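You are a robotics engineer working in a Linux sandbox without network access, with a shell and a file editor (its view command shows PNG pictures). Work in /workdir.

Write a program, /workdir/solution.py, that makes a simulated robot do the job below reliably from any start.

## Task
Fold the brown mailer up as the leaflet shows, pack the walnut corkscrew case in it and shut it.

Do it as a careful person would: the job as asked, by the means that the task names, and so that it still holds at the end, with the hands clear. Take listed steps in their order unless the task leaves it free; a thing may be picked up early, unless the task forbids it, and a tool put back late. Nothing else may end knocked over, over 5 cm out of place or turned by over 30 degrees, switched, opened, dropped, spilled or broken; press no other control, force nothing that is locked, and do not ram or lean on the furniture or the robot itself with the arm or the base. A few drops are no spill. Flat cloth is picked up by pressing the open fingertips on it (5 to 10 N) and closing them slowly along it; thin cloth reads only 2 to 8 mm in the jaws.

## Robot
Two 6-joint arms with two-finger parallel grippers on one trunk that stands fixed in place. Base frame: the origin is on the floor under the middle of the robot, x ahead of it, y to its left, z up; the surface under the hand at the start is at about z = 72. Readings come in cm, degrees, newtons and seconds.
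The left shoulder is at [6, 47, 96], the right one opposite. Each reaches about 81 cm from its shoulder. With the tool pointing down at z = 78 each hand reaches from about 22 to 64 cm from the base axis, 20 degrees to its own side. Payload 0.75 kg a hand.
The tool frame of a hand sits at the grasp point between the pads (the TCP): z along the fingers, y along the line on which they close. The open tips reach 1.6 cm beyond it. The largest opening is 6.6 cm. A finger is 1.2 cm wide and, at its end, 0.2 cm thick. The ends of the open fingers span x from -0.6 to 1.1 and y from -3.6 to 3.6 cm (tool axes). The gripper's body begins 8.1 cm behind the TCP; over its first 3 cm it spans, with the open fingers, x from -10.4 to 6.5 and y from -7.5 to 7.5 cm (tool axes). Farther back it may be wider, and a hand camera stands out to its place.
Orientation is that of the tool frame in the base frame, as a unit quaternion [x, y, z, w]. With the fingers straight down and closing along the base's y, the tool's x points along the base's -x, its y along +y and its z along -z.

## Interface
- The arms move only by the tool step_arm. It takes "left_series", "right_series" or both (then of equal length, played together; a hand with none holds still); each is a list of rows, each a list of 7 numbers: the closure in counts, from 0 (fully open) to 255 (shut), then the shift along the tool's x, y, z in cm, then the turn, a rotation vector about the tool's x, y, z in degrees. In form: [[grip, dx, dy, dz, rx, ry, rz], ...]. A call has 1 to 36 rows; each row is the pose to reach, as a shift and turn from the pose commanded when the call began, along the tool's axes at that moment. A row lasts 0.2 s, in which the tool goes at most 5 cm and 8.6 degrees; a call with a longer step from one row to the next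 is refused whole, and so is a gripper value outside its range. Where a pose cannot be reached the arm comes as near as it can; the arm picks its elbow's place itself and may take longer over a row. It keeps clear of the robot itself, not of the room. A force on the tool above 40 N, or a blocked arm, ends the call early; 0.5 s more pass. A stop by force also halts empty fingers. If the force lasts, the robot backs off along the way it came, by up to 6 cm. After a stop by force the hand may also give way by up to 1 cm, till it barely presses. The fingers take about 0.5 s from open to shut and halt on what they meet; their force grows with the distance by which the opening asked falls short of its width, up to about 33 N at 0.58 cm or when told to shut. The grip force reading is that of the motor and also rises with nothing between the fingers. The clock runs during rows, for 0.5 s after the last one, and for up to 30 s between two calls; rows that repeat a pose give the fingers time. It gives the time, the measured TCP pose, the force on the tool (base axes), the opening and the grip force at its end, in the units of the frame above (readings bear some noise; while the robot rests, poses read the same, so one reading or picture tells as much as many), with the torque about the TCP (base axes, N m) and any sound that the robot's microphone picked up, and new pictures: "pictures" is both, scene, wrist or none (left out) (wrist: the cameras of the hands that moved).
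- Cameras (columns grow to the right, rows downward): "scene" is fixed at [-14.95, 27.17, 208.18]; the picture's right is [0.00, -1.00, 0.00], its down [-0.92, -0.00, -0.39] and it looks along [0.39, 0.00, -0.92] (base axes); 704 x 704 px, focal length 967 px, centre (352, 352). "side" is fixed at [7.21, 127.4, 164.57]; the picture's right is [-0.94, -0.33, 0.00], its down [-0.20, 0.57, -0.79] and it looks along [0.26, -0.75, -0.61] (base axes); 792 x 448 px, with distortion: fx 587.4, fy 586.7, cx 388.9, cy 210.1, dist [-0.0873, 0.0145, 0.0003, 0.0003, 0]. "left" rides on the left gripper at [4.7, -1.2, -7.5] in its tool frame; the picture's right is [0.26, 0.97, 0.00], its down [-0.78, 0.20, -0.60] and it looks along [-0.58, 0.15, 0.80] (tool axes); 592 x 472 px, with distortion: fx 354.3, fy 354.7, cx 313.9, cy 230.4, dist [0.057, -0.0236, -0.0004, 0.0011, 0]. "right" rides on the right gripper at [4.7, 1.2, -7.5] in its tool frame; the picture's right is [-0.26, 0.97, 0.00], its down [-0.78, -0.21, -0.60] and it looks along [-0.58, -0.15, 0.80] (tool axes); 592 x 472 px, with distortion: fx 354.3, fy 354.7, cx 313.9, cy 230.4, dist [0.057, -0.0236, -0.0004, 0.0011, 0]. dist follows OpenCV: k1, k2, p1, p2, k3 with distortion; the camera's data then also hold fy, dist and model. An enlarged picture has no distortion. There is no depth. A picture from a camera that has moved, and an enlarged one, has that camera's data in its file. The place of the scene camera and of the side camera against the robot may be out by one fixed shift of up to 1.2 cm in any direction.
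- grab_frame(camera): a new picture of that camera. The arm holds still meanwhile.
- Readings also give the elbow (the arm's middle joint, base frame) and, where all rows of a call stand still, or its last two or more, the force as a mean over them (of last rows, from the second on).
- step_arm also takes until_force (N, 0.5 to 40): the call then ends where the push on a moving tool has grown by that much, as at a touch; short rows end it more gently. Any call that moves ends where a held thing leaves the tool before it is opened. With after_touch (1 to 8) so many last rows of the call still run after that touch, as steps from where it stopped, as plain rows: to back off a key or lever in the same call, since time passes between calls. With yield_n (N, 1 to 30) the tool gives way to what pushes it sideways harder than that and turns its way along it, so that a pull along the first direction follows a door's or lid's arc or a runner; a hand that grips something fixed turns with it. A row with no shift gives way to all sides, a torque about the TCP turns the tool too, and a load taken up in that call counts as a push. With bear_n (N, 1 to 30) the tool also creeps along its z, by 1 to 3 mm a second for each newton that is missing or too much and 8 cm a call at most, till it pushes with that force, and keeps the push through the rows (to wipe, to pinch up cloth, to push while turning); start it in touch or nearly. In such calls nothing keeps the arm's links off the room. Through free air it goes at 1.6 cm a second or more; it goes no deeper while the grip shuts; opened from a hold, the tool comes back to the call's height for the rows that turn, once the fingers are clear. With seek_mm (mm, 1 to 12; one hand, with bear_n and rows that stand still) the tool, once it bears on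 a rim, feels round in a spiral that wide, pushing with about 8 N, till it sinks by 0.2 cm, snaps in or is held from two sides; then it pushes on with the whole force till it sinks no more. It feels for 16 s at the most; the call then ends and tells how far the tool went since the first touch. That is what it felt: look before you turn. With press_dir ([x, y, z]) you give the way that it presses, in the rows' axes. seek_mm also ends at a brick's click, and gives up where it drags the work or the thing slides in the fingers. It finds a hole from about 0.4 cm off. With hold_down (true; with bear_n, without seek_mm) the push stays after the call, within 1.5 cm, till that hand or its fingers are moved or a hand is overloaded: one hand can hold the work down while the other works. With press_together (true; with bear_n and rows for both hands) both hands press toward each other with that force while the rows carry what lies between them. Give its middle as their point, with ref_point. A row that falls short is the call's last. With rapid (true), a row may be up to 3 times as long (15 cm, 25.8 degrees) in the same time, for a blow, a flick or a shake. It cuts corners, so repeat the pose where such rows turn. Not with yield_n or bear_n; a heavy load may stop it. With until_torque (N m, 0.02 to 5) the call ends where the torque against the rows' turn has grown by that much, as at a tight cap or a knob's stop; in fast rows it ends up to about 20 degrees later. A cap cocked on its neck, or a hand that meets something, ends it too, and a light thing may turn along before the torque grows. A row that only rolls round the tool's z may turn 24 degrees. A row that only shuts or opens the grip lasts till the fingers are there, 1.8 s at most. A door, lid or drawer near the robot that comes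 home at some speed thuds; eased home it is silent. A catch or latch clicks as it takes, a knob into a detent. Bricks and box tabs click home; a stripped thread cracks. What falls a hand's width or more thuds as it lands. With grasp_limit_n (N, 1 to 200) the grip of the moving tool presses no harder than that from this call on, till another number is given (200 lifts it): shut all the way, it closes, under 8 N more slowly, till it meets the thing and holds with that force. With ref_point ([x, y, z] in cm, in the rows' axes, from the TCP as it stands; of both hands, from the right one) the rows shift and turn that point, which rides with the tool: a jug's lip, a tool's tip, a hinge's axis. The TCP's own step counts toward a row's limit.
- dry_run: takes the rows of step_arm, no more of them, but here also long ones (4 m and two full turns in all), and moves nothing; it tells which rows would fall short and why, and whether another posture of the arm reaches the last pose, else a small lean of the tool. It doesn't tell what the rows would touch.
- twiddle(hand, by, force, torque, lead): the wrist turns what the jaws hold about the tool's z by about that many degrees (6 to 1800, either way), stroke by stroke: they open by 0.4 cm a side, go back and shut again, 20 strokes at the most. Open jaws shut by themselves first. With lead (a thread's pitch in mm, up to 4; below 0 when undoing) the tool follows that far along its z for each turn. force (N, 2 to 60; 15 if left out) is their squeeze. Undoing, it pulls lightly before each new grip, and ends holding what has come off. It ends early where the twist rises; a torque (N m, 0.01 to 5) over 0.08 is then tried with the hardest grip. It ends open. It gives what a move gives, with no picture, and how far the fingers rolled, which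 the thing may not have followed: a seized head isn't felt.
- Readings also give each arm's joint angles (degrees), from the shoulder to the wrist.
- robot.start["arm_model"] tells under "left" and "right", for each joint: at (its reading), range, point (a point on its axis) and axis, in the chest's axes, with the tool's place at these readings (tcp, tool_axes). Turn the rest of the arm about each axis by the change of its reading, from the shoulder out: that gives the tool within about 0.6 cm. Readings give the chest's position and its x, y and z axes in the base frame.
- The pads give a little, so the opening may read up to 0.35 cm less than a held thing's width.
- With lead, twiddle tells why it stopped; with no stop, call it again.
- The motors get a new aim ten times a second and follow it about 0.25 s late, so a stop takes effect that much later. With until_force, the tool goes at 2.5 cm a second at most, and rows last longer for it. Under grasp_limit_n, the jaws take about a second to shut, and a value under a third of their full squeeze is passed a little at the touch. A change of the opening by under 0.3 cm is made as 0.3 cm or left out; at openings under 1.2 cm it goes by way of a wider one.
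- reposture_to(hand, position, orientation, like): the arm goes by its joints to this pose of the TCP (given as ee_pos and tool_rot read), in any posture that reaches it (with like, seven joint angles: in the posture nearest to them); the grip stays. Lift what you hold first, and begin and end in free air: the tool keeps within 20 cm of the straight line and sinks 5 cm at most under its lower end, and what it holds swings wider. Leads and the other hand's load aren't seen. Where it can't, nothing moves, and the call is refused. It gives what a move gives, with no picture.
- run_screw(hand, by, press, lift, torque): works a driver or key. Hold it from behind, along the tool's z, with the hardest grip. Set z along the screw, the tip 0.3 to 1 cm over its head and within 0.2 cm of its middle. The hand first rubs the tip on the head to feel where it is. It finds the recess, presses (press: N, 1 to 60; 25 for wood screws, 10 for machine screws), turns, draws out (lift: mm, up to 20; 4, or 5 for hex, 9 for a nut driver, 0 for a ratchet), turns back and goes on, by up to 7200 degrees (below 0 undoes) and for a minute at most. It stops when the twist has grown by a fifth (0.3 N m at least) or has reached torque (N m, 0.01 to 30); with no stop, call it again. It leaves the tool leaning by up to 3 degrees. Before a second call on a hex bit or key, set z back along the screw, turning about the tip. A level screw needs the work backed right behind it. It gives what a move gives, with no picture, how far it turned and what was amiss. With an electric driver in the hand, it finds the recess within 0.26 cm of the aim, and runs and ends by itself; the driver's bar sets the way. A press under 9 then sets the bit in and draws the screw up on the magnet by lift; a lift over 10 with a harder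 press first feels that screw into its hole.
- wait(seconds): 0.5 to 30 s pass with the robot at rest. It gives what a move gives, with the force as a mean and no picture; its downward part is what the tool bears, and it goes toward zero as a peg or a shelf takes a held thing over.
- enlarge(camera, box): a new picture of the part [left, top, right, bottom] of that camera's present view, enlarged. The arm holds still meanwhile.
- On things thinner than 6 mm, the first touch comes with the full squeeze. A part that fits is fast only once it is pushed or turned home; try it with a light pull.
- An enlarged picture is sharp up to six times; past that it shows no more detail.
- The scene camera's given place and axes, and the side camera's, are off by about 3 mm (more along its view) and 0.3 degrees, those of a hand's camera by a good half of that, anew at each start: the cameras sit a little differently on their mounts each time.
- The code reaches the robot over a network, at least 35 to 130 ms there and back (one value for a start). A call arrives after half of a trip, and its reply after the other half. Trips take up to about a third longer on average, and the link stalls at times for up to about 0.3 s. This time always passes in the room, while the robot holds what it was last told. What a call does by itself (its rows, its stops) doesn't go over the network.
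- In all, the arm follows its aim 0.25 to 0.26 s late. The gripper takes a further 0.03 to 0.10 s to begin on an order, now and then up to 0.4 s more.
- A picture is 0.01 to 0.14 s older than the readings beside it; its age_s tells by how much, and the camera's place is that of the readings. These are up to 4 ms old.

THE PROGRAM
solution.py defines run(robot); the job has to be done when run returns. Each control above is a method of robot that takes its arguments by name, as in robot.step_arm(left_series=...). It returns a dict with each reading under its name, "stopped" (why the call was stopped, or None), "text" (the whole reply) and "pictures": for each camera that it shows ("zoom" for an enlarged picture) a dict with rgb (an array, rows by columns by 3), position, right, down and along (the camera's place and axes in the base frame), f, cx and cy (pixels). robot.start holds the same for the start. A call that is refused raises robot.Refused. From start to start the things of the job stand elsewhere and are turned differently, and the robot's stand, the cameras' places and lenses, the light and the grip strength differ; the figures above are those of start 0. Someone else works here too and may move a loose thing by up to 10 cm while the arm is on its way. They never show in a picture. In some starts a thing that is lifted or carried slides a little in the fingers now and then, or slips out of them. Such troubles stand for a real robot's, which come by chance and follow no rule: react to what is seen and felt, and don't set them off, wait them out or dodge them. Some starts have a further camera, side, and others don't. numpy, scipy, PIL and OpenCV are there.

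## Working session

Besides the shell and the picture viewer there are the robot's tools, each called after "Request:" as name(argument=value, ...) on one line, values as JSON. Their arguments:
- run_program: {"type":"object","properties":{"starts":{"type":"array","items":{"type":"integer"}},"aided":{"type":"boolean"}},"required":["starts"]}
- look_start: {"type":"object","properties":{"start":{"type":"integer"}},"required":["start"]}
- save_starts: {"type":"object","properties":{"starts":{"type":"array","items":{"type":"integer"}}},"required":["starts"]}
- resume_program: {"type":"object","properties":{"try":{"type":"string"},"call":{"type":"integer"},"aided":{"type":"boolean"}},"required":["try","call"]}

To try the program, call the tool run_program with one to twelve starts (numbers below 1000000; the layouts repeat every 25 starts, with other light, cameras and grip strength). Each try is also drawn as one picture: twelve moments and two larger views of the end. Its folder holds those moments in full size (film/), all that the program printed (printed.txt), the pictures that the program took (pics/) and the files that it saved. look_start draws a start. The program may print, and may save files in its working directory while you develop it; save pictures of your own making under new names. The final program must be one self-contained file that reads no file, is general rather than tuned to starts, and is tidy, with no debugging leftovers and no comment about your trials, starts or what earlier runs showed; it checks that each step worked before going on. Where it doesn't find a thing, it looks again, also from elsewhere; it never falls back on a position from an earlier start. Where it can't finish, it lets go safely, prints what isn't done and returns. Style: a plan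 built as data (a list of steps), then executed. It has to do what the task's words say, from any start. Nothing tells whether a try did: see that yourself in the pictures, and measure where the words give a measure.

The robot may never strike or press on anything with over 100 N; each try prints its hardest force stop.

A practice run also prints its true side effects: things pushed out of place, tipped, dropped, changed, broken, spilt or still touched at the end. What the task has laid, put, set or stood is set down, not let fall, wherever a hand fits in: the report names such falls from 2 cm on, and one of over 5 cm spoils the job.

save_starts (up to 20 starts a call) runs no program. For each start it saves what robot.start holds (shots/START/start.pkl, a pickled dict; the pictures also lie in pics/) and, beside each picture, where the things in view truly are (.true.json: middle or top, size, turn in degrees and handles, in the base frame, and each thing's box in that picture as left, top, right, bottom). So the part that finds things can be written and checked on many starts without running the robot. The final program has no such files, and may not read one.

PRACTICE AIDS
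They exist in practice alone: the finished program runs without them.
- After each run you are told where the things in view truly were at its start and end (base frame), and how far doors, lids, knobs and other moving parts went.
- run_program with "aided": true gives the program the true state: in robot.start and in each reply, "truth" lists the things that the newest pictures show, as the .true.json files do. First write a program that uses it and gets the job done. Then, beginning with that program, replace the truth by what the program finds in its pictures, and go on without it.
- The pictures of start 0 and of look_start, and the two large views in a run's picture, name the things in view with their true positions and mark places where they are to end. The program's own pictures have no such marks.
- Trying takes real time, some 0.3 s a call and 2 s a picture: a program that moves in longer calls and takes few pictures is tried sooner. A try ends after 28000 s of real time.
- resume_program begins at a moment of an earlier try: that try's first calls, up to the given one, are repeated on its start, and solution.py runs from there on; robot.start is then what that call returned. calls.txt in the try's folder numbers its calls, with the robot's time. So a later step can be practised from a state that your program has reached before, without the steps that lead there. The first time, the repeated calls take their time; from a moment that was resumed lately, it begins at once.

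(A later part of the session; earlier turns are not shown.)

View /workdir/v/pmiss.png

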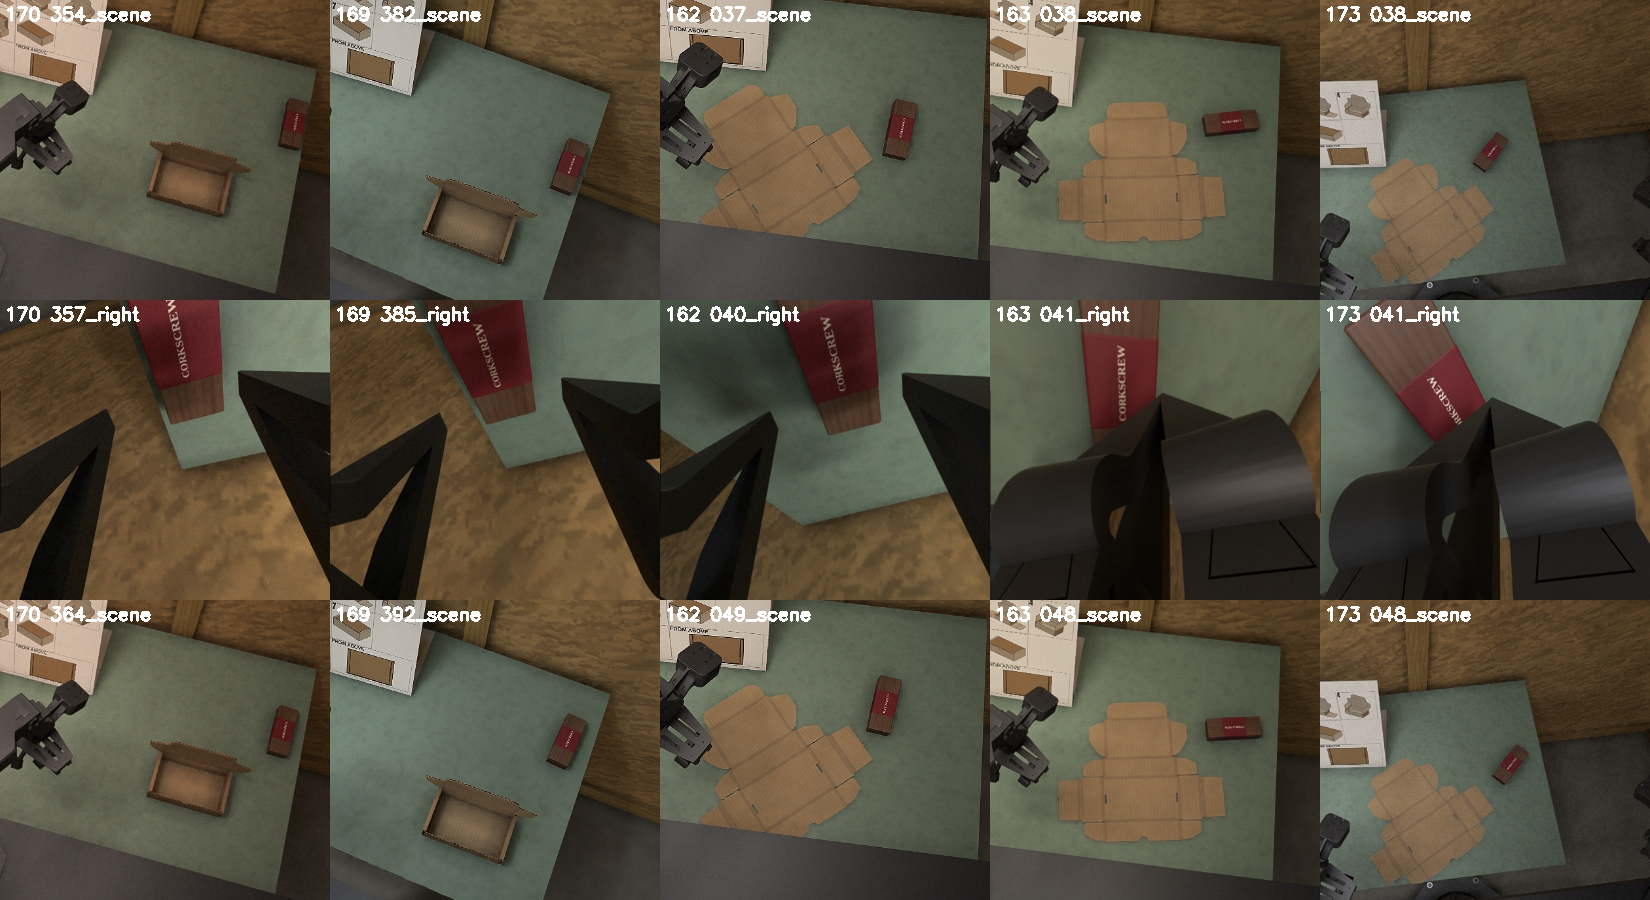

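```bash
cd /workdir && sed -n 1085,1480p solution.py
```

```text
    ray = unit((spot - arm.shoulder) * [1, 1, 0])
    return pose(spot - 13 * ray + [0, 0, 27], aim(degrees(atan2(ray[1], ray[0])) / 2, 0))


# ---------------------------------------------------------------- folding
# Poses are written for the right hand in the mailer's frame; the left hand takes their mirror images.

RIGHT = ("right",)
DEEPEST = 152   # degrees to which a crease can be folded


def tips(point, R, y=0.0, x=0.25):
    """Tool pose that puts a spot of the fingers' ends at a point."""
    return pose(np.asarray(point, float) - R @ [x, y, 1.6], R)


def back_off(T, by):
    return T @ pose((0, 0, -by))


def raised(T, by):
    return pose((0, 0, by)) @ T


def turn_about(T, point, vec):
    R = rot(vec)
    return pose(np.asarray(point) - R @ point, R) @ T


def side_folds(outer, roll):
    """Angles of a side flap's three creases; the one nearer the base takes most of the roll."""
    top = np.interp(roll, [0, 24, 100, 130, 180], [0, 13, 88, 100, 90])
    return {"right outer": outer, "right top": top, "right inner": roll - top}


def other(hand):
    return HANDS[hand == "left"]


def mirrored(hand, T):
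    return T if hand == "right" else MIRROR_X @ T @ MIRROR_Y


def poke(arm, point):
    """Tool pose with the fingertips on a point; near the shoulder the hand leans towards it, or an outward push would jam."""
    ray = (point - arm.shoulder)[:2]
    lean = np.interp(np.linalg.norm(ray), [36, 57, 72], [-20, 6, 52])
    return tips(point, aim(degrees(atan2(ray[1], ray[0])), lean, 90 * arm.side))


Way = namedtuple("Way", "poses reach strain")
BLANK_SPOTS = [(s * x, y, CARD) for s in (-1, 1)
               for x, y in ((11, 0), (5, 0), (0, 0), (3, -4), (4, 7.5), (0, 12.5), (5, 15), (0, 18))]
WALL_TOP = tips((8.8, 0, 5.1), aim(180, 40, 180), x=-0.3)
CASE_GRASPS = [tips((0, 0, 0.7 + 0.01 * lean), aim(0, lean)) for lean in range(6, 37, 5)]


class Job:
    """The robot's skills, and what it knows of the mailer and the case."""

    def __init__(self, robot):
        self.rig = Rig(robot)
        self.eyes = Eyes(self.rig)
        self.box = self.case = None     # poses of the mailer and of the case, while that is outside it
        self.grasp = None               # the tool's pose in the frame of the case that it holds
        self.packed = False             # whether the case has been seen in the mailer
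        self.seen = dict.fromkeys(CREASES, 0.0)     # the creases' angles at the last look
        self.angles = dict(self.seen)               # and as the step since should have left them
        self.edge = None                # y of the table's right edge
        self.holder = None              # the hand that holds the mailer, with its pose and push
        self.surveyed = {}              # where the blank lay when each arm was calibrated
        self.nudged = False             # whether the back wall has been set upright since it was last strained
        self.pressed = False            # whether the lid has been pressed home since it was last closed
        self.slack = 1.0                # share of the usual tolerance for the mailer's place
        self.felt = set()               # the hands that have felt the blank's height

    def world(self, hand, T):
        return self.box @ mirrored(hand, T)

    def here(self, hand):
        return mirrored(hand, inv(self.box) @ self.rig.arms[hand].true())

    def go(self, hands, way, speed=12.0, gaps=None, force=None, **options):
        """Move through poses; force: what the fingertips are to push with, one for all poses or one for each."""
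        way = way if isinstance(way, list) else [way]
        forces = np.broadcast_to(0.0 if force is None else force, (len(way), 3))
        ways = {h: [self.rig.arms[h].loaded(self.world(h, T), self.box[:3, :3] @ (F * [SIDE[h], 1, 1]))
                    for T, F in zip(way, forces)] for h in hands}
        self.rig.move(ways, speed, gaps, **options)

    def obstacles(self, hand):
        """Points of what a hand has to keep clear of."""
        rest = self.rig.arms[other(hand)]
        things = [apply(self.box, card_points(self.angles)), apply(rest.true(), hand_points(rest.gap))]
        if self.case is not None and not len(self.rig.arms[hand].load):
            things.append(apply(self.case, CASE_POINTS))
        return np.vstack(things)

    def travel(self, hand, T, gap=None):
        """Go through free air to a pose in the base frame."""
        arm = self.rig.arms[hand]
        corners = find_route(arm, arm.reach(T), max(arm.opening, gap or 0), self.obstacles(hand))
        self.rig.play({hand: self.rig.swing_path(hand, corners)}, gap, free=True)

    def swing(self, hands, T, gap=None):
        for hand in hands:
            self.travel(hand, self.world(hand, T), gap)

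    def park(self):
        """Let go of the mailer and take the hands out of the camera's way."""
        for hand, arm in sorted(self.rig.arms.items(), key=lambda item: item[1].braced):
            if arm.braced:
                self.let_go()
            if np.any(np.array(apart(arm.true(), parked(hand))) > (3, 15)):
                self.travel(hand, parked(hand))

    def lift_off(self, hands, by=6):
        here = {h: raised(self.rig.arms[h].true(), 0.8) for h in hands}
        self.rig.move({h: [T, back_off(T, by)] for h, T in here.items()}, 10, free=True)

    def dwell(self, seconds):
        self.rig.take(self.rig.robot.wait(seconds=seconds))

    def observe(self, creases, camera="scene"):
        """Find the mailer and the case in a camera's pictures."""
        full = self.eyes.grab(camera)
        if max(self.angles.values()) < 5 and not creases:
            self.box = self.eyes.find_blank(full)
        else:
            if self.angles["back"] > 20:
                creases += ("lid",) if any(map(self.locked, HANDS)) else ("back", "lid")
            self.box, self.angles = self.read_folds(full, [name for name in CREASES if name in creases])
        self.seen = dict(self.angles)
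        if not self.packed:
            self.place_case(Evidence(full, self.box[:3, 3]).find_case())

    def read_folds(self, full, creases):
        """Pose and angles of the mailer; the tuck flap, and what is not as expected, are looked at from the side too."""
        changed = max(abs(self.seen[name] - a) for name, a in self.angles.items()) > 15
        scene, box, angles = self.eyes.find_mailer(full, self.box, [self.angles, self.seen][:1 + changed], creases)
        doubts = self.doubts(angles, creases)
        if doubts:
            hand = "right" if doubts[0].startswith("right") else "left"
            self.travel(hand, vantage(hand, box), OPEN)
            box, angles = self.eyes.confirm(hand, scene, box, [self.angles, angles], creases)
            self.park()
        return box, angles

    def doubts(self, angles, creases):
        return [name for name in creases if name == "tuck" or abs(angles[name] - self.angles[name]) > 15]

    def place_case(self, case):
        """Take note of where the case has been seen, if it has."""
        if case is not None:
            self.packed = self.locked("left") and np.all(np.abs((inv(self.box) @ case)[:2, 3]) < (4, 3.8))
            self.case = None if self.packed else case

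    def look(self, *creases):
        """Bring what is known up to date; where the mailer is not made out, move the hands aside, then look from them."""
        with suppress(Failed):
            return self.observe(creases)
        spot = np.array([38, 0, TABLE]) if self.box is None else self.box[:3, 3]
        waiting = {hand: parked(hand) for hand in HANDS}
        outlooks = [("scene", {hand: parked(hand, 16) for hand in HANDS}), ("scene", waiting),
                    *((hand, {hand: overlook(arm, spot)}) for hand, arm in self.rig.arms.items())]
        for camera, poses in outlooks:
            try:
                with suppress(Failed):
                    self.rig.swing(poses, OPEN)
                    return self.observe(creases, camera)
            finally:
                self.rig.swing(waiting)
        raise Failed("the mailer cannot be made out from anywhere")

    def take_stock(self):
        """Take the hands out of the camera's way and find the mailer, the case and the table's edge."""
        self.rig.swing({hand: parked(hand) for hand in HANDS})
        self.look()
        self.edge = find_table_edge(self.eyes.grab())

    def seek_case(self):
        """Look for the case with the right hand's camera, in the mailer and then over the table."""
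        arm = self.rig.arms["right"]
        for spot in [self.box[:3, 3]] + [np.array([x, y, TABLE]) for x, y in ((54, -12), (54, 4), (42, -14))]:
            T = overlook(arm, spot)
            if not self.case_known() and arm.solve(T) is not None:
                self.travel("right", T, OPEN)
                self.place_case(self.eyes.from_hand("right", spot).find_case())

    def unmoved(self, far, turn):
        """Look again and tell whether the mailer still lies where it did."""
        before = self.box
        self.park()
        self.look()
        return np.all(np.array(apart(before, self.box)) < (far, turn))

    def survey(self, hand):
        """Calibrate an arm by what its camera sees of the flat blank."""
        self.surveyed.pop(hand, None)
        self.eyes.sights[hand] = []
        for T in survey_poses(self.rig.arms[hand], self.box):
            self.rig.swing({hand: T})
            self.eyes.sight(hand, self.box)
        if self.unmoved(0.3, 1) and len(self.eyes.sights[hand]) >= 3:
            self.surveyed[hand] = self.box

    def feel(self, hand):
        """Correct the arm's height by touching the blank."""
        self.hold(hand, tips((2, 0, CARD), aim(180, 25, 180), x=-0.3), force=12)
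        self.rig.arms[hand].shift[2] -= np.clip(apply(self.here(hand), (-0.3, 0, 1.6))[2] - CARD + 0.05, -0.5, 0.5)
        if self.unmoved(2, 10):
            self.felt.add(hand)

    def rub(self, ways, gap, press, check=None):
        """Set the fingertips on a thing and slide it over the table."""
        arms, pushed = {h: self.rig.arms[h] for h in ways}, {}
        for hand, way in ways.items():
            self.travel(hand, raised(way[0], 5), gap)
            steps = np.diff([apply(T, TIP) for T in way[:1] + way], axis=0)
            steps /= np.linalg.norm(steps, axis=1)[:, None] + 0.1
            outward = max(steps[-1] @ unit((way[0][:3, 3] - arms[hand].shoulder) * [1, 1, 0]), 0)
            pushes = press * (1 - 0.45 * outward) * (0.5 * steps - [0, 0, 1])   # going outward, friction adds to it
            pushed[hand] = [arms[hand].loaded(T, F) for T, F in zip(way, pushes)]
        if check:
            check()
        self.rig.move({h: raised(way[0], 0.7) for h, way in ways.items()}, 9, free=True)
        self.rig.move({h: way[:1] + way for h, way in pushed.items()}, 5)
        self.rig.move({h: [raised(arm.true(), z) for z in (-0.3, 1, 6)] for h, arm in arms.items()}, 6)

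    def drag(self, goal, press):
        """Slide the blank towards a pose under both hands, or under the left alone till the right can reach it."""
        def ways(hand):
            """For each spot on the blank the hand's poses, their greatest reach, and how awkward they are."""
            for spot in BLANK_SPOTS:
                points = np.array([apply(B, spot) for B in poses])
                reach = np.linalg.norm((points - self.rig.arms[hand].shoulder)[:, :2], axis=1)
                astray = max(np.abs(points[:, 0] - 38).max() - 8, 0)
                strain = max(reach.max() - 50, 0) + 0.5 * max(38 - reach.min(), 0) + 3 * astray
                yield Way([poke(self.rig.arms[hand], p) for p in points], reach.max(), strain + 0.02 * np.linalg.norm(spot))

        def strain(pair):
            both = list(zip(*(way.poses[::4] for way in pair)))
            span = min(L[1, 3] - R[1, 3] for L, R in both)
            room = min(cdist(apply(L, GRIPPER[::5]), apply(R, GRIPPER[::5])).min() for L, R in both)
            return sum(way.strain for way in pair) + 4 * max(17 - span, 0) + 6 * max(5.5 - room, 0)

        goal = pose(goal[:3, 3], self.box[:3, :3] @ rot_z(np.clip(yaw_of(inv(self.box) @ goal), -45, 45)))
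        poses = [blend(self.box, goal, s) for s in np.linspace(0, 1.04, 9)]      # the fingers slip a little
        chosen = min(product(ways("left"), ways("right")), key=strain)
        if chosen[1].reach > 64:
            poses = [pose(B[:3, 3], self.box[:3, :3]) for B in poses]
            chosen = [min(ways("left"), key=lambda way: way.strain)]
        self.rub({hand: way.poses for hand, way in zip(HANDS, chosen)}, 0, press)
        self.box = poses[-1]

    def hold(self, hand, T, gap=OPEN, force=14):
        """Hold the mailer down with the fingertips."""
        self.swing((hand,), back_off(T, 9), gap)
        self.go((hand,), back_off(T, 0.7), 9, free=True)
        self.go((hand,), [T, T], 3, force=[(0, 0, -3), (0, 0, -force)])
        self.holder = (hand, self.world(hand, T), force)
        self.rig.arms[hand].braced = True

    def let_go(self):
        """End the hold on the mailer."""
        (hand, T, _), self.holder = self.holder, None
        self.rig.arms[hand].braced = False
        if self.rig.arms[hand].opening > 1:
            self.lift_off((hand,), 9)
        else:
            gap = 2.5 if T[2, 3] < TABLE + 10 else 4
            self.rig.move({hand: [T, T, T, raised(T, 6)]}, 9, [0, gap, gap, gap], free=True)

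    def stroke(self, hand, way, speed=6.0, steady=False):
        """Work through stations of pose, opening and push, while the holding hand takes the reaction or stays steady."""
        pushes = [self.box[:3, :3] @ (np.array(F) * [SIDE[hand], 1, 1]) for _, _, F in way]
        ways = {hand: [self.rig.arms[hand].loaded(self.world(hand, T), F) for (T, _, _), F in zip(way, pushes)]}
        gaps = {hand: [gap for _, gap, _ in way]}
        if self.holder and not steady:
            helper, T, force = self.holder
            ways[helper] = [self.rig.arms[helper].loaded(T, F * [-0.8, -0.8, 0] - [0, 0, force]) for F in pushes]
        self.rig.move(ways, speed, gaps)

    def catch(self, hand, station, then):
        """Set a fingertip on the table by a flap's edge, press it against the edge and go on from there, slowly."""
        T, gap, push = station
        push = np.array(push) * [1, 1, 0]
        outside = pose(-0.8 * unit(push)) @ T
        self.swing((hand,), raised(outside, 7), gap)
        self.go((hand,), raised(outside, 0.5), 9, free=True)
        way = [(P, gap, s * push - [0, 0, down]) for P, s, down in (
            (outside, 0, 5), (outside, 0.3, 3), (outside, 0.7, 3), (T, 0.7, 3), (T, 1, 3), (T, 1, 3))]
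        self.stroke(hand, way + then, 2.5)

    def miss(self, hand, station):
        """By how much the fingertips have fallen short of a station."""
        return apply(station[0], TIP) - apply(self.here(hand), TIP)

    def check_hooked(self, hand, station):
        """A finger that has slipped off an edge is carried on by its push."""
        if self.miss(hand, station) @ unit(np.array(station[2]) * [1, 1, 0]) < -2.3:
            self.lift_off((hand,))
            raise Failed("the finger slipped off the edge")

    def raise_front(self, hand):
        """Lift the wall's edge on one corner of a fingertip, roll the other corner in under it and push the wall over."""
        def hooking(height, tilt, heading, down):
            R = rot_y(tilt) @ aim(heading, np.interp(heading, [81, 98], [5.5, 6.5]), 90)
            return tips((6, -9.95, height), R, -OPEN / 2, 0.85), OPEN, (0.9, 9, -down)

        def station(a, load=1.0):
            R = rot_y(17) @ aim(np.interp(a, [25, 60], [98, 90]), np.interp(a, [80, 130], [6.5, 12]), 90)
            gap = np.interp(a, [50, 100], [OPEN, 3])
            if a < 82:
                point = on_panel("front", {"front": a}, 6, -9.95) - (0, 0, np.interp(a, [35, 65], [0, 0.9]))
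            else:
                point = on_panel("front", {"front": a}, 6, -8.85)
            along = np.array([np.interp(a, [15, 45], [0.1, -0.35]), 1, 0])
            push = np.interp(a, [25, 45, 62, 90, 130, 150], [9, 7, 6.3, 6, 4.5, 3]) * along
            down = np.interp(a, [15, 40, 80, 130, 150], [-4, 0, 0, 4.5, 6])
            return tips(point, R, -gap / 2, np.interp(a, [60, 82], [0.85, 0])), gap, load * (push - [0, 0, down])

        self.hold(other(hand), tips((1.2, 4.5, CARD), aim(180, 37, 180), x=-0.3), force=13)
        start = max(self.angles["front"], 12)
        if start < 20:
            self.catch(hand, hooking(0, 0, 81, 3), [hooking(0.02 * tilt, tilt, 81, 2 - tilt / 20) for tilt in range(0, 21, 5)])
            self.stroke(hand, [hooking(0.4 + 0.05 * s, 20, 81 + 17 * s, 1 - 2.5 * s) for s in (0.25, 0.5, 0.75, 1)]
                        + [hooking(0.45 + 0.5 * s, 20 - 2 * s, 98, -1.5 - 2.5 * s) for s in (0.25, 0.5, 0.75, 1)]
                        + [station(start + 3)], 2.5, steady=True)
            self.check_hooked(hand, station(start + 3))
        else:
            T = pose((0, -1.2, 0)) @ station(start)[0]
            self.swing((hand,), raised(T, 6), OPEN)
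            self.go((hand,), T, 9, free=True)
        way = [station(a) for a in np.linspace(min(start + 5, 60), 60, 9)] if start < 60 else [station(start)]
        self.stroke(hand, way, 3, steady=start < 20)
        self.stroke(hand, [station(a) for a in np.linspace(max(start, 60), DEEPEST, 13)[1:]], 4)
        self.dwell(10)
        self.stroke(hand, [station(a, s) for a, s in ((140, 0.3), (122, 0.2), (105, 0.1), (88, 0), (72, 0))], 8)
        self.angles.update({"front": 87, "left front ear": -15, "right front ear": -15})
        self.lift_off((hand,), 9)

    def lift_lid(self, hand, to=76):
        """Lift a wing's rear edge on one corner of a fingertip, roll the other corner in under it and carry it up."""
        def station(a, tilt, turn, load=1.0):
            edge = on_panel("lid", {"back": a, "lid": min(0.8 * a, 11) * load}, 9.0, 18.86)
            R = rot(tilt * np.array([0.34, 0.94, 0])) @ aim(np.interp(a, [25, to], [-110, -97]) + turn, 5.5 + 0.2 * tilt, 90)
            push = np.interp(a, [10, 16, 30, to], [6.5, 5, 4, 2.3]) * np.array([-0.4, -0.92, 0])
            return tips(edge - (0, 0, np.interp(a, [35, to], [0, 1.5])), R, -OPEN / 2, -0.3), OPEN, load * push

        self.hold(other(hand), tips((2.5, 0.3, CARD), aim(105, 16, 180), x=-0.3))
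        T, gap, push = station(0, 0, 14)
        rising = [(raised(T, z), gap, push - [0, 0, down]) for z, down in ((0, 1.5), (0, 0), (0.1, 0), (0.25, 0))]
        self.catch(hand, (T, gap, push), rising)
        self.stroke(hand, [station(a, 0, 14) for a in (1.5, 2.5, 4, 6)], 2.5)
        self.stroke(hand, [station(7, 14, 14), station(8, 30, 14), station(8, 30, -6)], 2.5)
        self.stroke(hand, [station(a, 30, -6) for a in (10, 12, 15, 18, 22, 26, 30)], 3)
        self.stroke(hand, [station(a, np.interp(a, [30, 60], [30, 12]), -4) for a in np.linspace(30, to, 8)[1:]], 6)
        self.dwell(3)
        self.stroke(hand, [station(a, 12, 0, 0) for a in (to - 15, to - 30, to - 45, to - 54)], 10)
        self.angles["back"] = 38
        self.lift_off((hand,), 7)

    def raise_back(self, hand):
        """Push the lid over from behind, sliding towards its crease so that the back wall takes the bend."""
        def station(a, load=1.0):
            R = rot((-np.interp(a, [38, 90, 130], [14, 20, 24]), 0, 0)) @ aim(180, np.interp(a, [38, 100], [45, 25]))
            folds = {"back": a, "lid": load * np.interp(a, [38, 65, 115, 140], [0, 10, 10, 5])}
            x, y = 0.8, np.interp(a, [114, 140], [22, 10.8])
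            point = on_panel("lid", folds, x, 24.15) - (0, 0, 2) if a < 80 else on_panel("lid", folds, x, y)
            push = np.interp(a, [38, 60, 130, 145], [0, 26, 26, 36]) / (y - 5.15)
            return tips(point, R, -0.2), 0, load * push * np.array([0, -sin(radians(a)), cos(radians(a))])

        self.hold(other(hand), tips((15.8, 0, CARD), aim(180, 25, 180), x=-0.3))
        T = pose((0, 1.3, 0)) @ station(self.angles["back"], 0)[0]
        self.swing((hand,), raised(T, 5), 0)
        self.go((hand,), T, 10, free=True)
        self.stroke(hand, [station(a) for a in np.linspace(self.angles["back"], 110, 9)], 10)
        self.stroke(hand, [station(a) for a in np.linspace(116, DEEPEST, 8)], 7)
        self.dwell(7)
        self.stroke(hand, [station(a, 0) for a in (140, 130, 120, 110, 95, 81)], 12)
        self.angles.update({"back": 88, "lid": 9, "left back ear": -13, "right back ear": -13})
        self.lift_off((hand,), 6)

    def pinch(self, hand):
        self.rig.rest((hand,), 4, 0)
        if not 0.08 < self.rig.arms[hand].gap < 0.9:
            raise Failed("the jaws did not close on the board")

    def grip(self, hand, T, above, gap, force):
        """Take a standing panel by its faces and hold the mailer down by it."""
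        self.swing((hand,), above, gap)
        self.go((hand,), T, 9, free=True)
        self.pinch(hand)
        self.go((hand,), [T, T], 3, force=[(0, 0, -3), (0, 0, -force)])
        self.holder = (hand, self.world(hand, T), force)
```

```bash
cd /workdir && sed -n 1480,1850p solution.py; grep -n -i "start [0-9]\|trial\|debug\|TODO\|earlier\|run [0-9]" solution.py
```

```text
        self.holder = (hand, self.world(hand, T), force)
        self.rig.arms[hand].braced = True

    def grip_front(self, hand):
        T = tips((4.0, -5.15, 2.7), aim(180, 42))
        if self.angles[hand + " outer"] > 60:
            T = tips((4.3, -5.15, 2.7), aim(180, 29, 180))
        self.grip(hand, T, raised(T, 5), 3, 10)

    def fold_ear(self, hand, wall):
        name = f"right {wall} ear"

        def station(b, load=1.0):
            folds = {wall: np.interp(b, [0, 20, 100, 140], [self.angles[wall], 90, 90, 90 if wall == "front" else 81]), name: b}
            push = 2.0 * load * panel_poses(folds)[name][:3, 2] - (0, 0, np.interp(b, [60, 120], [0, 0.5]))
            if wall == "back":
                R = aim(np.interp(b, [0, 80, 155], [188, 168, 154]), 53, -90)
                return tips(on_panel(name, folds, 12.0, 7.3), R, 0, np.interp(b, [0, 60, 120], [-0.5, -0.1, 0.8])), 0, push
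            point = on_panel(name, folds, 12.0, -7.3)
            gap = float(np.clip(point[1] + 7.2, 1.5, 5.5))
            x, y = np.interp(b, [20, 60], [0.25, -0.2]), -gap / 2 - np.interp(b, [0, 40, 110], [0.6, 0.2, 0])
            return tips(point, aim(180, 36), y, x), gap, push

        self.grip_front(other(hand))
        self.nudged = False
        start = min(self.angles[f"{hand} {wall} ear"], -15)
        T, gap, push = station(start)
        T = pose((0.05 * start - 1.25) * unit(push)) @ T
        self.swing((hand,), back_off(T, 7), gap)
        self.go((hand,), T, 9, free=True)
        self.stroke(hand, [station(b) for b in np.linspace(start + 3, 155, 15)], 5)
        self.dwell(7)
        T, gap, _ = station(80)
        self.stroke(hand, [station(b, 0) for b in (140, 120, 100, 80)] + [(back_off(raised(T, 1), 7), gap, (0, 0, 0))], 9)
        self.angles.update({f"{hand} {wall} ear": 95, wall: 77 if wall == "back" else 88})

    def lift_side(self, hand):
        """Tilt the mailer by its front wall, put the fingers under the side flap's edge and carry it up."""
        def station(a, t, load=1.0):
            R = aim(np.interp(a, [40, 90], [180, 168]), 42)
            folds, slope = side_folds(a, t), a + t
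            point = on_panel("right inner", folds, 18.97, -2.2) + 2.2 * (rot_y(14.6) @ R[:, 2]) * np.array([1, 0, 1])
            if slope > 63:
                point = on_panel("right inner", folds, 16.8, -2.2)
            push = load * 2.0 * np.array([-sin(radians(slope)), 0, cos(radians(slope))])
            return tips(point, R, 0, -0.3), 2.0, push

        self.grip_front(other(hand))
        helper, held, _ = self.holder
        s, far = SIDE[hand], 9.0 if self.angles[other(hand) + " outer"] > 60 else 19.0
        tilt = degrees(3.6 / (19 + far))
        tilted = self.box @ turn_about(inv(self.box) @ held, (-s * far, 0, 0), (0, -s * tilt, 0))
        T, gap, _ = station(12, 8)
        self.swing((hand,), pose((4, 0, 6)) @ T, gap)
        self.rig.arms[helper].braced = False
        self.rig.move({helper: [held, tilted]}, 3)
        self.go((hand,), [pose((3, 0, 0)) @ T, T], 8, free=True)
        self.stroke(hand, [station(13, 10), station(15, 12)], 2)
        self.rig.arms[helper].braced = True
        self.stroke(hand, [station(a, np.interp(a, [15, 40], [12, 14])) for a in (22, 30, 40, 50, 60, 70, 80, 88)], 6)
        self.stroke(hand, [station(90, t) for t in (30, 50, 70)], 6)
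        self.dwell(4)
        self.stroke(hand, [station(a, t, 0) for a, t in ((80, 55), (65, 45), (50, 35), (38, 28))], 9)
        self.angles.update({hand + " outer": 48, hand + " top": 35})
        self.lift_off((hand,), 4)

    def roll_side(self, hand):
        """Push the inner wall over the ears and down with one finger while the other backs the outer wall, then clamp."""
        def station(a, t, load=1.0):
            folds, slope = side_folds(a, t), a + t
            point = on_panel("right inner", folds, np.interp(t, [110, 150], [17.4, 18.0]), -1.5)
            gap = max(np.interp(t, [90, 115], [9.7, 9.05]) - point[0], 2.0 if t < 100 else 0)
            push = load * np.interp(t, [40, 80, 110], [1.5, 3, 4]) * panel_poses(folds)["right inner"][:3, 2]
            R = rot((12, 0, 0)) @ aim(180, np.interp(slope, [110, 180], [12, 2]), -90)
            return tips(point, R, -gap / 2 - np.interp(slope, [150, 210], [0.2, 0])), gap, push * [t < 105, 0, 1]

        def backing(a, lean, gap):
            """With the flap curled already, the outer finger stands the wall up while the inner one passes over it."""
            push = np.interp(a, [45, 90], [0, 4]) * panel_poses({"right outer": a})["right outer"][:3, 2]
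            point = on_panel("right outer", {"right outer": a}, 12.9, -1.5)
            return tips(point, rot((12, 0, 0)) @ aim(180, lean, -90), gap / 2), gap, push

        def clamp(lean, gap):
            return tips((9.0, -1.5, 1.1), rot((12, 0, 0)) @ aim(180, lean, -90), gap / 2), 0, (0, 0, 0)

        self.grip_front(other(hand))
        clicks = self.rig.clicks
        if self.angles[hand + " top"] + self.angles[hand + " inner"] < 72:
            T, gap, _ = station(38, 28)
            T = pose((0.8, 0, 0)) @ T
            self.swing((hand,), raised(T, 5), gap)
            way = [station(*w) for w in ((50, 38), (62, 48), (74, 58), (84, 70), (89, 82), (90, 94), (90, 106))]
        else:
            T = backing(25, 22, OPEN)[0]
            self.swing((hand,), back_off(T, 8), OPEN)
            way = [backing(*w) for w in ((45, 22, OPEN), (68, 22, OPEN), (90, 24, OPEN), (90, 24, 4.6), (90, 12, 4))]
        self.go((hand,), T, 9, free=True)
        self.stroke(hand, way, 6)
        self.stroke(hand, [station(90, t) for t in (118, 130, 140, 150, 158)], 4)
        self.stroke(hand, [clamp(-3, 2.0)] * 3, 3)
        for out, back in ((8, -6), (12, -8), (14, -10), (14, -10)):
            for lean in (out, back):
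                self.stroke(hand, [clamp(lean, self.rig.arms[hand].gap)], 3)
            if self.rig.clicks > clicks:
                break
        self.stroke(hand, [clamp(0, self.rig.arms[hand].gap)], 3)
        T = station(90, 180)[0]
        self.stroke(hand, [(T, 2.4, (0, 0, 0))] * 2 + [(raised(T, 7), 2.4, (0, 0, 0))], 9)
        folds = (90, 82, 97) if self.rig.clicks > clicks else (46, 42, 68)
        self.angles = squared({**self.angles, **{f"{hand} {name}": a for name, a in zip(("outer", "top", "inner"), folds)}})
        self.nudged &= self.rig.clicks > clicks or self.locked(other(hand))

    def nudge_back(self, hand):
        """Push the lid forward by its wing, so that the back wall rests as upright as it can."""
        def station(a):
            return tips(on_panel("lid", {"back": a}, 9.5, 15.5), aim(186, 50, 90), 0, 1.0), 0, (0, 0, 0)

        self.grip_front(other(hand))
        self.swing((hand,), back_off(station(68)[0], 6), 0)
        self.go((hand,), station(68)[0], 9, free=True)
        self.stroke(hand, [station(a) for a in (80, 90, 100)], 6)
        self.nudged, self.angles["back"] = True, 88
        self.stroke(hand, [station(90), station(78), (back_off(station(78)[0], 6), 0, (0, 0, 0))], 8)

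    def slide(self, goal):
        """Slide the mailer to another place by its front wall."""
        self.grip_front("right" if max(self.box[1, 3], goal[1, 3]) < 9 and self.angles["right wing"] < 30 else "left")
        hand, T, force = self.holder
        arm, moved = self.rig.arms[hand], goal @ inv(self.box) @ T
        arm.braced = False
        self.rig.move({hand: [T, moved]}, 6)
        held = self.rig.arms[hand].loaded(moved, np.array([0, 0, -force]))
        self.rig.move({hand: [held, held]}, 3)
        arm.braced, self.box, self.holder = True, goal, (hand, moved, force)

    def bring(self, goal):
        """Move the mailer to a place, by whatever hold it offers at this stage."""
        press, self.slack = 11 * self.slack, 1.0
        if self.angles["front"] < 70:
            self.drag(goal, press)
        elif self.angles["left wing"] < 30:
            self.slide(goal)
        else:
            poses = [blend(self.box, goal, s) for s in np.linspace(0, 1, 6)]
            self.rub({h: [B @ mirrored(h, WALL_TOP) for B in poses] for h in HANDS}, OPEN, press)
            self.box = goal

    def stands_at(self, place, leeway):
        return np.all(np.r_[np.abs(place - self.box)[:2, 3], apart(self.box, place)[1]] / (1.2, 2.2, 5) < min(leeway, self.slack))

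    def taken_ground(self, place):
        """Places on the table that the mailer and the right hand need for the work."""
        card = card_points(self.angles)[::3]
        swept = [apply(blend(self.box, place, s), card)[:, :2] for s in np.linspace(0, 1, 8)]
        return cKDTree(np.vstack(swept + [np.mgrid[20:x, -32:y].reshape(2, -1).T for x, y in ((47, 0), (52, -12))]))

    @staticmethod
    def room(ground, case):
        return ground.query(apply(case, CASE_POINTS[CASE_POINTS[:, 2] == 0])[:, :2])[0].min()

    def case_clear(self, place):
        return self.room(self.taken_ground(place), self.case) > 1.0

    def case_spots(self, place):
        """Places on the table at which the case is out of the way, the best first."""
        ground, shoulder = self.taken_ground(place), self.rig.arms["right"].shoulder
        spots = [flat(x, y, yaw) for x in range(54, 64) for y in np.arange(max(self.edge + 3.8, -20), -4) for yaw in (0, 20)]
        return sorted(spots, key=lambda T: 0.1 * (np.linalg.norm(T[:3, 3] - shoulder) + T[1, 3]) - min(self.room(ground, T), 3))

    def in_reach(self, T):
        arm = self.rig.arms["right"]
        return arm.solve(pose(1.2 * unit(T[:3, 3] - arm.shoulder)) @ T) is not None

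    def case_grasps(self, case):
        """The case's frame turned to point away from the arm, and the poses in it from which it can be taken."""
        if case[:3, 0] @ (case[:3, 3] - self.rig.arms["right"].shoulder) < 0:
            case = case @ pose(R=rot_z(180))
        grasps = [G for G in CASE_GRASPS if self.in_reach(case @ G)]
        card = cKDTree(apply(self.box, card_points(self.angles))) if grasps else None
        return case, [G for G in grasps if card.query(apply(case @ G, GRIPPER))[0].min() > 1]

    def pull_case(self):
        """Draw the case under the fingertips to the nearest place at which it can be taken."""
        ground = cKDTree(apply(self.box, card_points(self.angles))[:, :2])
        shifts = sorted(((x, y, 0) for x in range(-14, 9) for y in range(-16, 5) if hypot(x, y) > 2), key=np.linalg.norm)
        spots = (pose(shift) @ self.case for shift in shifts if self.case[1, 3] + shift[1] > self.edge + 4.5)
        spot = next((T for T in spots if self.room(ground, T) > 1.5 and len(self.case_grasps(T)[1]) > 3), None)
        if spot is None:
            raise Failed("there is no place at which the case can be taken")
        along = unit(spot[:3, 3] - self.case[:3, 3])
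        points = np.linspace(self.case[:3, 3] - along, spot[:3, 3], 8) + (0, 0, CASE[2])
        self.rub({"right": [poke(self.rig.arms["right"], p) for p in points]}, 0, 12, partial(self.check_case, 1.8))
        self.case = spot

    def check_case(self, within):
        if not self.eyes.from_hand("right", self.case[:3, 3]).shows_case(self.case, within):
            self.case = None
            raise Failed("the case is no longer where it was seen")

    def take_case(self, case, grasp):
        arm = self.rig.arms["right"]
        self.case, self.grasp = case, grasp
        self.travel("right", raised(case @ grasp, 6), OPEN)
        self.check_case(0.8)
        self.rig.move({"right": case @ grasp}, 8, free=True)
        self.rig.rest(RIGHT, 3, 0)
        if abs(arm.gap - CASE[1] + 0.15) > 0.4:
            raise Failed("the jaws did not close on the case")
        arm.load = apply(inv(grasp), CASE_POINTS)
        self.rig.move({"right": raised(case @ grasp, 2.5)}, 8)

    def set_case(self, spot):
        arm, T = self.rig.arms["right"], spot @ self.grasp
        self.travel("right", raised(T, 2.5))
        self.rig.move({"right": [raised(T, 0.4), arm.loaded(T, np.array([0, 0, -3.0]))]}, 5)
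        arm.load, self.case = Arm.load, spot
        self.rig.rest(RIGHT, 3, OPEN)
        self.rig.move({"right": raised(T, 6)}, 9, free=True)

    def move_case(self, place):
        spots, (case, grasps) = self.case_spots(place), self.case_grasps(self.case)
        for spot in spots[:12]:
            for grasp in grasps:
                if self.in_reach(spot @ grasp):
                    self.take_case(case, grasp)
                    return self.set_case(spot)
        self.pull_case()

    def pack(self):
        def held(y, z, tilt):
            return turn_about(pose((0, y, z), rot_z(180)), (0, y - 2.4, z), (tilt, 0, 0)) @ self.grasp

        case, grasps = self.case_grasps(self.case)
        if not grasps:
            return self.pull_case()
        self.take_case(case, grasps[0])
        self.swing(RIGHT, pose((17, 0, 0)) @ held(-2.5, 8.5, 16))
        self.go(RIGHT, held(-2.5, 8, 16), 15, free=True)
        self.go(RIGHT, [held(-1.2, 5.3, 16), held(0.1, 2, 16), held(0.5, 0.5, 16)], 5)
        self.go(RIGHT, [held(0.5, CARD, 16), held(0.3, CARD, 10)], 3, force=(0, 0, -3))
        self.rig.arms["right"].load, self.case = Arm.load, None
        self.rig.rest(RIGHT, 3, 5.6)
        self.go(RIGHT, [held(0.3, 1, 10), held(-0.5, 3, 16), held(-3, 7, 16)], 8, free=True)

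    def grip_tuck(self, hand):
        slope = self.angles["back"] + self.angles["lid"] + self.angles["tuck"] - 90
        T = tips(on_panel("tuck", self.angles, 4, 21.2, CARD / 2), rot((slope, 0, 0)) @ aim(180, 16, 180))
        self.grip(hand, T, back_off(T, 6), 5, 8)

    def fold_wing(self, hand):
        def station(w, load=1.0):
            folds, marks = {**self.angles, "right wing": w}, [0, 45, 90, 125, 155]
            forward = np.interp(w, marks, [-12, -5, 8, 20, 32]) + folds["back"] + folds["lid"] - 90
            R = rot((forward, 0, 0)) @ aim(180, np.interp(w, marks, [28, 25, 20, 12, 6]), 90)
            x, y = np.interp(w, marks, [0.85, 0.8, 0.25, -0.3, -0.3]), np.interp(w, marks, [0, 0.2, 0.25, 0.2, 0.1])
            push = load * np.interp(w, [0, 15], [1, 4.4]) * panel_poses(folds)["right wing"][:3, 2]
            return tips(on_panel("right wing", folds, 10.9, 16.7), R, y, x), 0, push

        self.grip_tuck(other(hand))
        T = pose((0, 1.2, 0)) @ station(0)[0]
        self.swing((hand,), back_off(T, 7), 0)
        self.go((hand,), T, 9, free=True)
        self.stroke(hand, [station(w) for w in np.linspace(0, 155, 14)], 5)
        self.dwell(2.5)
        T = station(75)[0]
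        self.stroke(hand, [station(w, 0) for w in (140, 120, 100, 75)] + [(back_off(T, 7), 0, (0, 0, 0))], 9)
        self.angles[hand + " wing"] = 97

    def fold_tuck(self):
        """Take the tuck flap by its end and roll the hand about its crease."""
        def station(t, forward=1.0):
            folds = {**self.angles, "lid": np.interp(forward * t, [0, 30], [self.angles["lid"], 10]), "tuck": t}
            R = rot((folds["back"] + folds["lid"] + t - 90, 0, 0)) @ aim(180, 72, 180)
            return tips(on_panel("tuck", folds, 5.2, 21.9, CARD / 2), R)

        self.hold("left", WALL_TOP, force=12)
        T = station(self.angles["tuck"], 0)
        self.swing(RIGHT, back_off(T, 6), 5)
        self.go(RIGHT, T, 9, free=True)
        self.pinch("right")
        self.go(RIGHT, [station(t) for t in np.linspace(10, 106, 13)], 6, force=(0, 0, -1.5), spin=24)
        self.dwell(7)
        self.go(RIGHT, [station(t, f) for t, f in ((95, 0.3), (85, 0.2), (75, 0.15), (66, 0.1), (58, 0))], 6, spin=24)
        self.go(RIGHT, [station(58, 0)] * 2 + [back_off(station(58, 0), 5)], 9, 3, free=True)
        self.angles.update(lid=7, tuck=50)

    def close_lid(self):
        """Fold the tuck under one fingertip, pinch the corner of lid and tuck, carry it in and press the lid home."""
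        def corner(lid, tuck):
            """The fingertips' spots on the tuck and the lid, and the two creases."""
            folds = {**self.angles, "lid": lid, "tuck": tuck}
            return [on_panel(name, folds, 0, y) for name, y in (("tuck", 22.4), ("lid", 17.4), ("lid", 19.9), ("lid", 9.95))]

        def hand(tilt):
            return rot((tilt, 0, 0)) @ aim(180, np.interp(tilt, [5, 30], [26, 12]))

        def pushing(share, tuck, gap, tilt):
            lid, tuck = rest + share * give, max(tuck, bent + 18 * min(share, 0.5))
            spot, _, *creases = corner(lid, tuck)
            moments = np.interp(tuck - bent, [0, 22, 41], [0, 10, 15]), min(19, 3 * share * give, 0.9 * give)
            force = np.linalg.solve([np.cross([1, 0, 0], spot - crease)[1:] for crease in creases], moments)
            return tips(spot, hand(lid + tilt), gap / 2, 0.75), gap, np.r_[0, force]

        def pinching(lid, tuck, along):
            front, rear, *_ = corner(lid, tuck)
            gap, tilt = np.linalg.norm(front - rear), lid + tuck / 2 - 90
            return tips(front, hand(tilt), gap / 2, 0.75), gap, rot((lid, 0, 0)) @ [0, -2.8, -along]

        def pressing(lid, gap, tilt, down):
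            return tips(corner(lid, 90)[1], hand(tilt), -gap / 2, 0.75), gap, (0, 0, -down)

        self.hold("left", WALL_TOP, force=14)
        self.pressed = False
        rest, bent = self.angles["lid"], self.angles["tuck"]
        give = np.clip(50 - rest, 2, 21)    # degrees by which the lid yields to the push on the tuck
        T, gap, _ = pushing(0, bent, 4.6, -3)
        T = pose((0, 0.5, 0.5)) @ T
        self.swing(RIGHT, raised(T, 3), gap)
        self.go(RIGHT, T, 9, free=True)
        trim = np.zeros(3)      # the tuck holds the lid by its spring, so it must not be folded too far
        for way in ([pushing(0.15, bent + 6, 4.6, -7), pushing(0.25, 72, 4.6, -12), pushing(0.5, 84, 4.6, -21)],
                    [pushing(0.7, 91, 4.5, -29), pushing(0.9, 98, 4.2, -35)],
                    [pushing(1, 103, 3.8, -38), pinching(rest + give + 2, 107, 5)], [pinching(rest + give + 4, 111, 3)]):
            self.stroke("right", [(pose(trim) @ T, gap, push) for T, gap, push in way], 2.5)
            trim += np.clip(self.miss("right", way[-1]), -0.5, 0.5) * [0, 0.8, 0.8]
        self.stroke("right", [pinching(a, 111, 2.5) for a in np.linspace(rest + give + 4, 80, 9)[1:]], 4)
        self.stroke("right", [pressing(*w) for w in ((79, 3.6, 30, 4), (81, 5, 12, 5), (86, 5.5, 0, 8), (91, 5.5, -3, 12))], 3)
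        self.dwell(10)
        self.stroke("right", [pressing(91, 5.5, -3, 3), pressing(88, 5.5, -3, 0), pressing(82, 5.5, -3, 0)], 1.5)
        self.angles.update(lid=90, tuck=90)
        self.lift_off(RIGHT, 8)

    def press_lid(self):
        """Press the lid home at its front edge, and leave it time to show whether it stays."""
        def station(lid):
            return tips(on_panel("lid", {**self.angles, "lid": lid}, 0, 18.8), aim(180, 15))

        self.swing(RIGHT, raised(station(self.angles["lid"] - 5), 4), 0)
        self.go(RIGHT, raised(station(self.angles["lid"] - 5), 0.2), 8, free=True)
        self.go(RIGHT, [station(91)] * 2, 3, force=[(0, 0, -4), (0, 0, -14)])
        self.dwell(25)
        self.angles.update(lid=90, tuck=90)
        self.go(RIGHT, [station(91), station(87), raised(station(87), 5)], 4)
        self.dwell(20)
        self.pressed = True

    def locked(self, hand):
        return is_locked(self.angles, hand)

    def case_known(self):
        return self.packed or self.case is not None

    def recover(self):
        """After a mishap: put down what is held, let go and draw both hands back."""
        right = self.rig.arms["right"]
        self.holder, self.slack = None, 0.6
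        with suppress(Failed, self.rig.robot.Refused):
            if len(right.load) and right.gap > CASE[1] - 0.6:
                self.rig.move({"right": raised(right.true(), 4)}, 6)
                self.set_case(self.case)
        right.load = Arm.load
        for _ in range(3):
            with suppress(Failed, self.rig.robot.Refused):
                for hand, arm in sorted(self.rig.arms.items(), key=lambda item: item[1].braced):
                    arm.braced = False
                    if arm.true()[2, 3] < TABLE + 25 and not self.rig.withdraw(hand, 1):
                        self.rig.withdraw(hand, 0)
                self.park()
                for hand in HANDS:
                    self.rig.settle(hand)
                return
```

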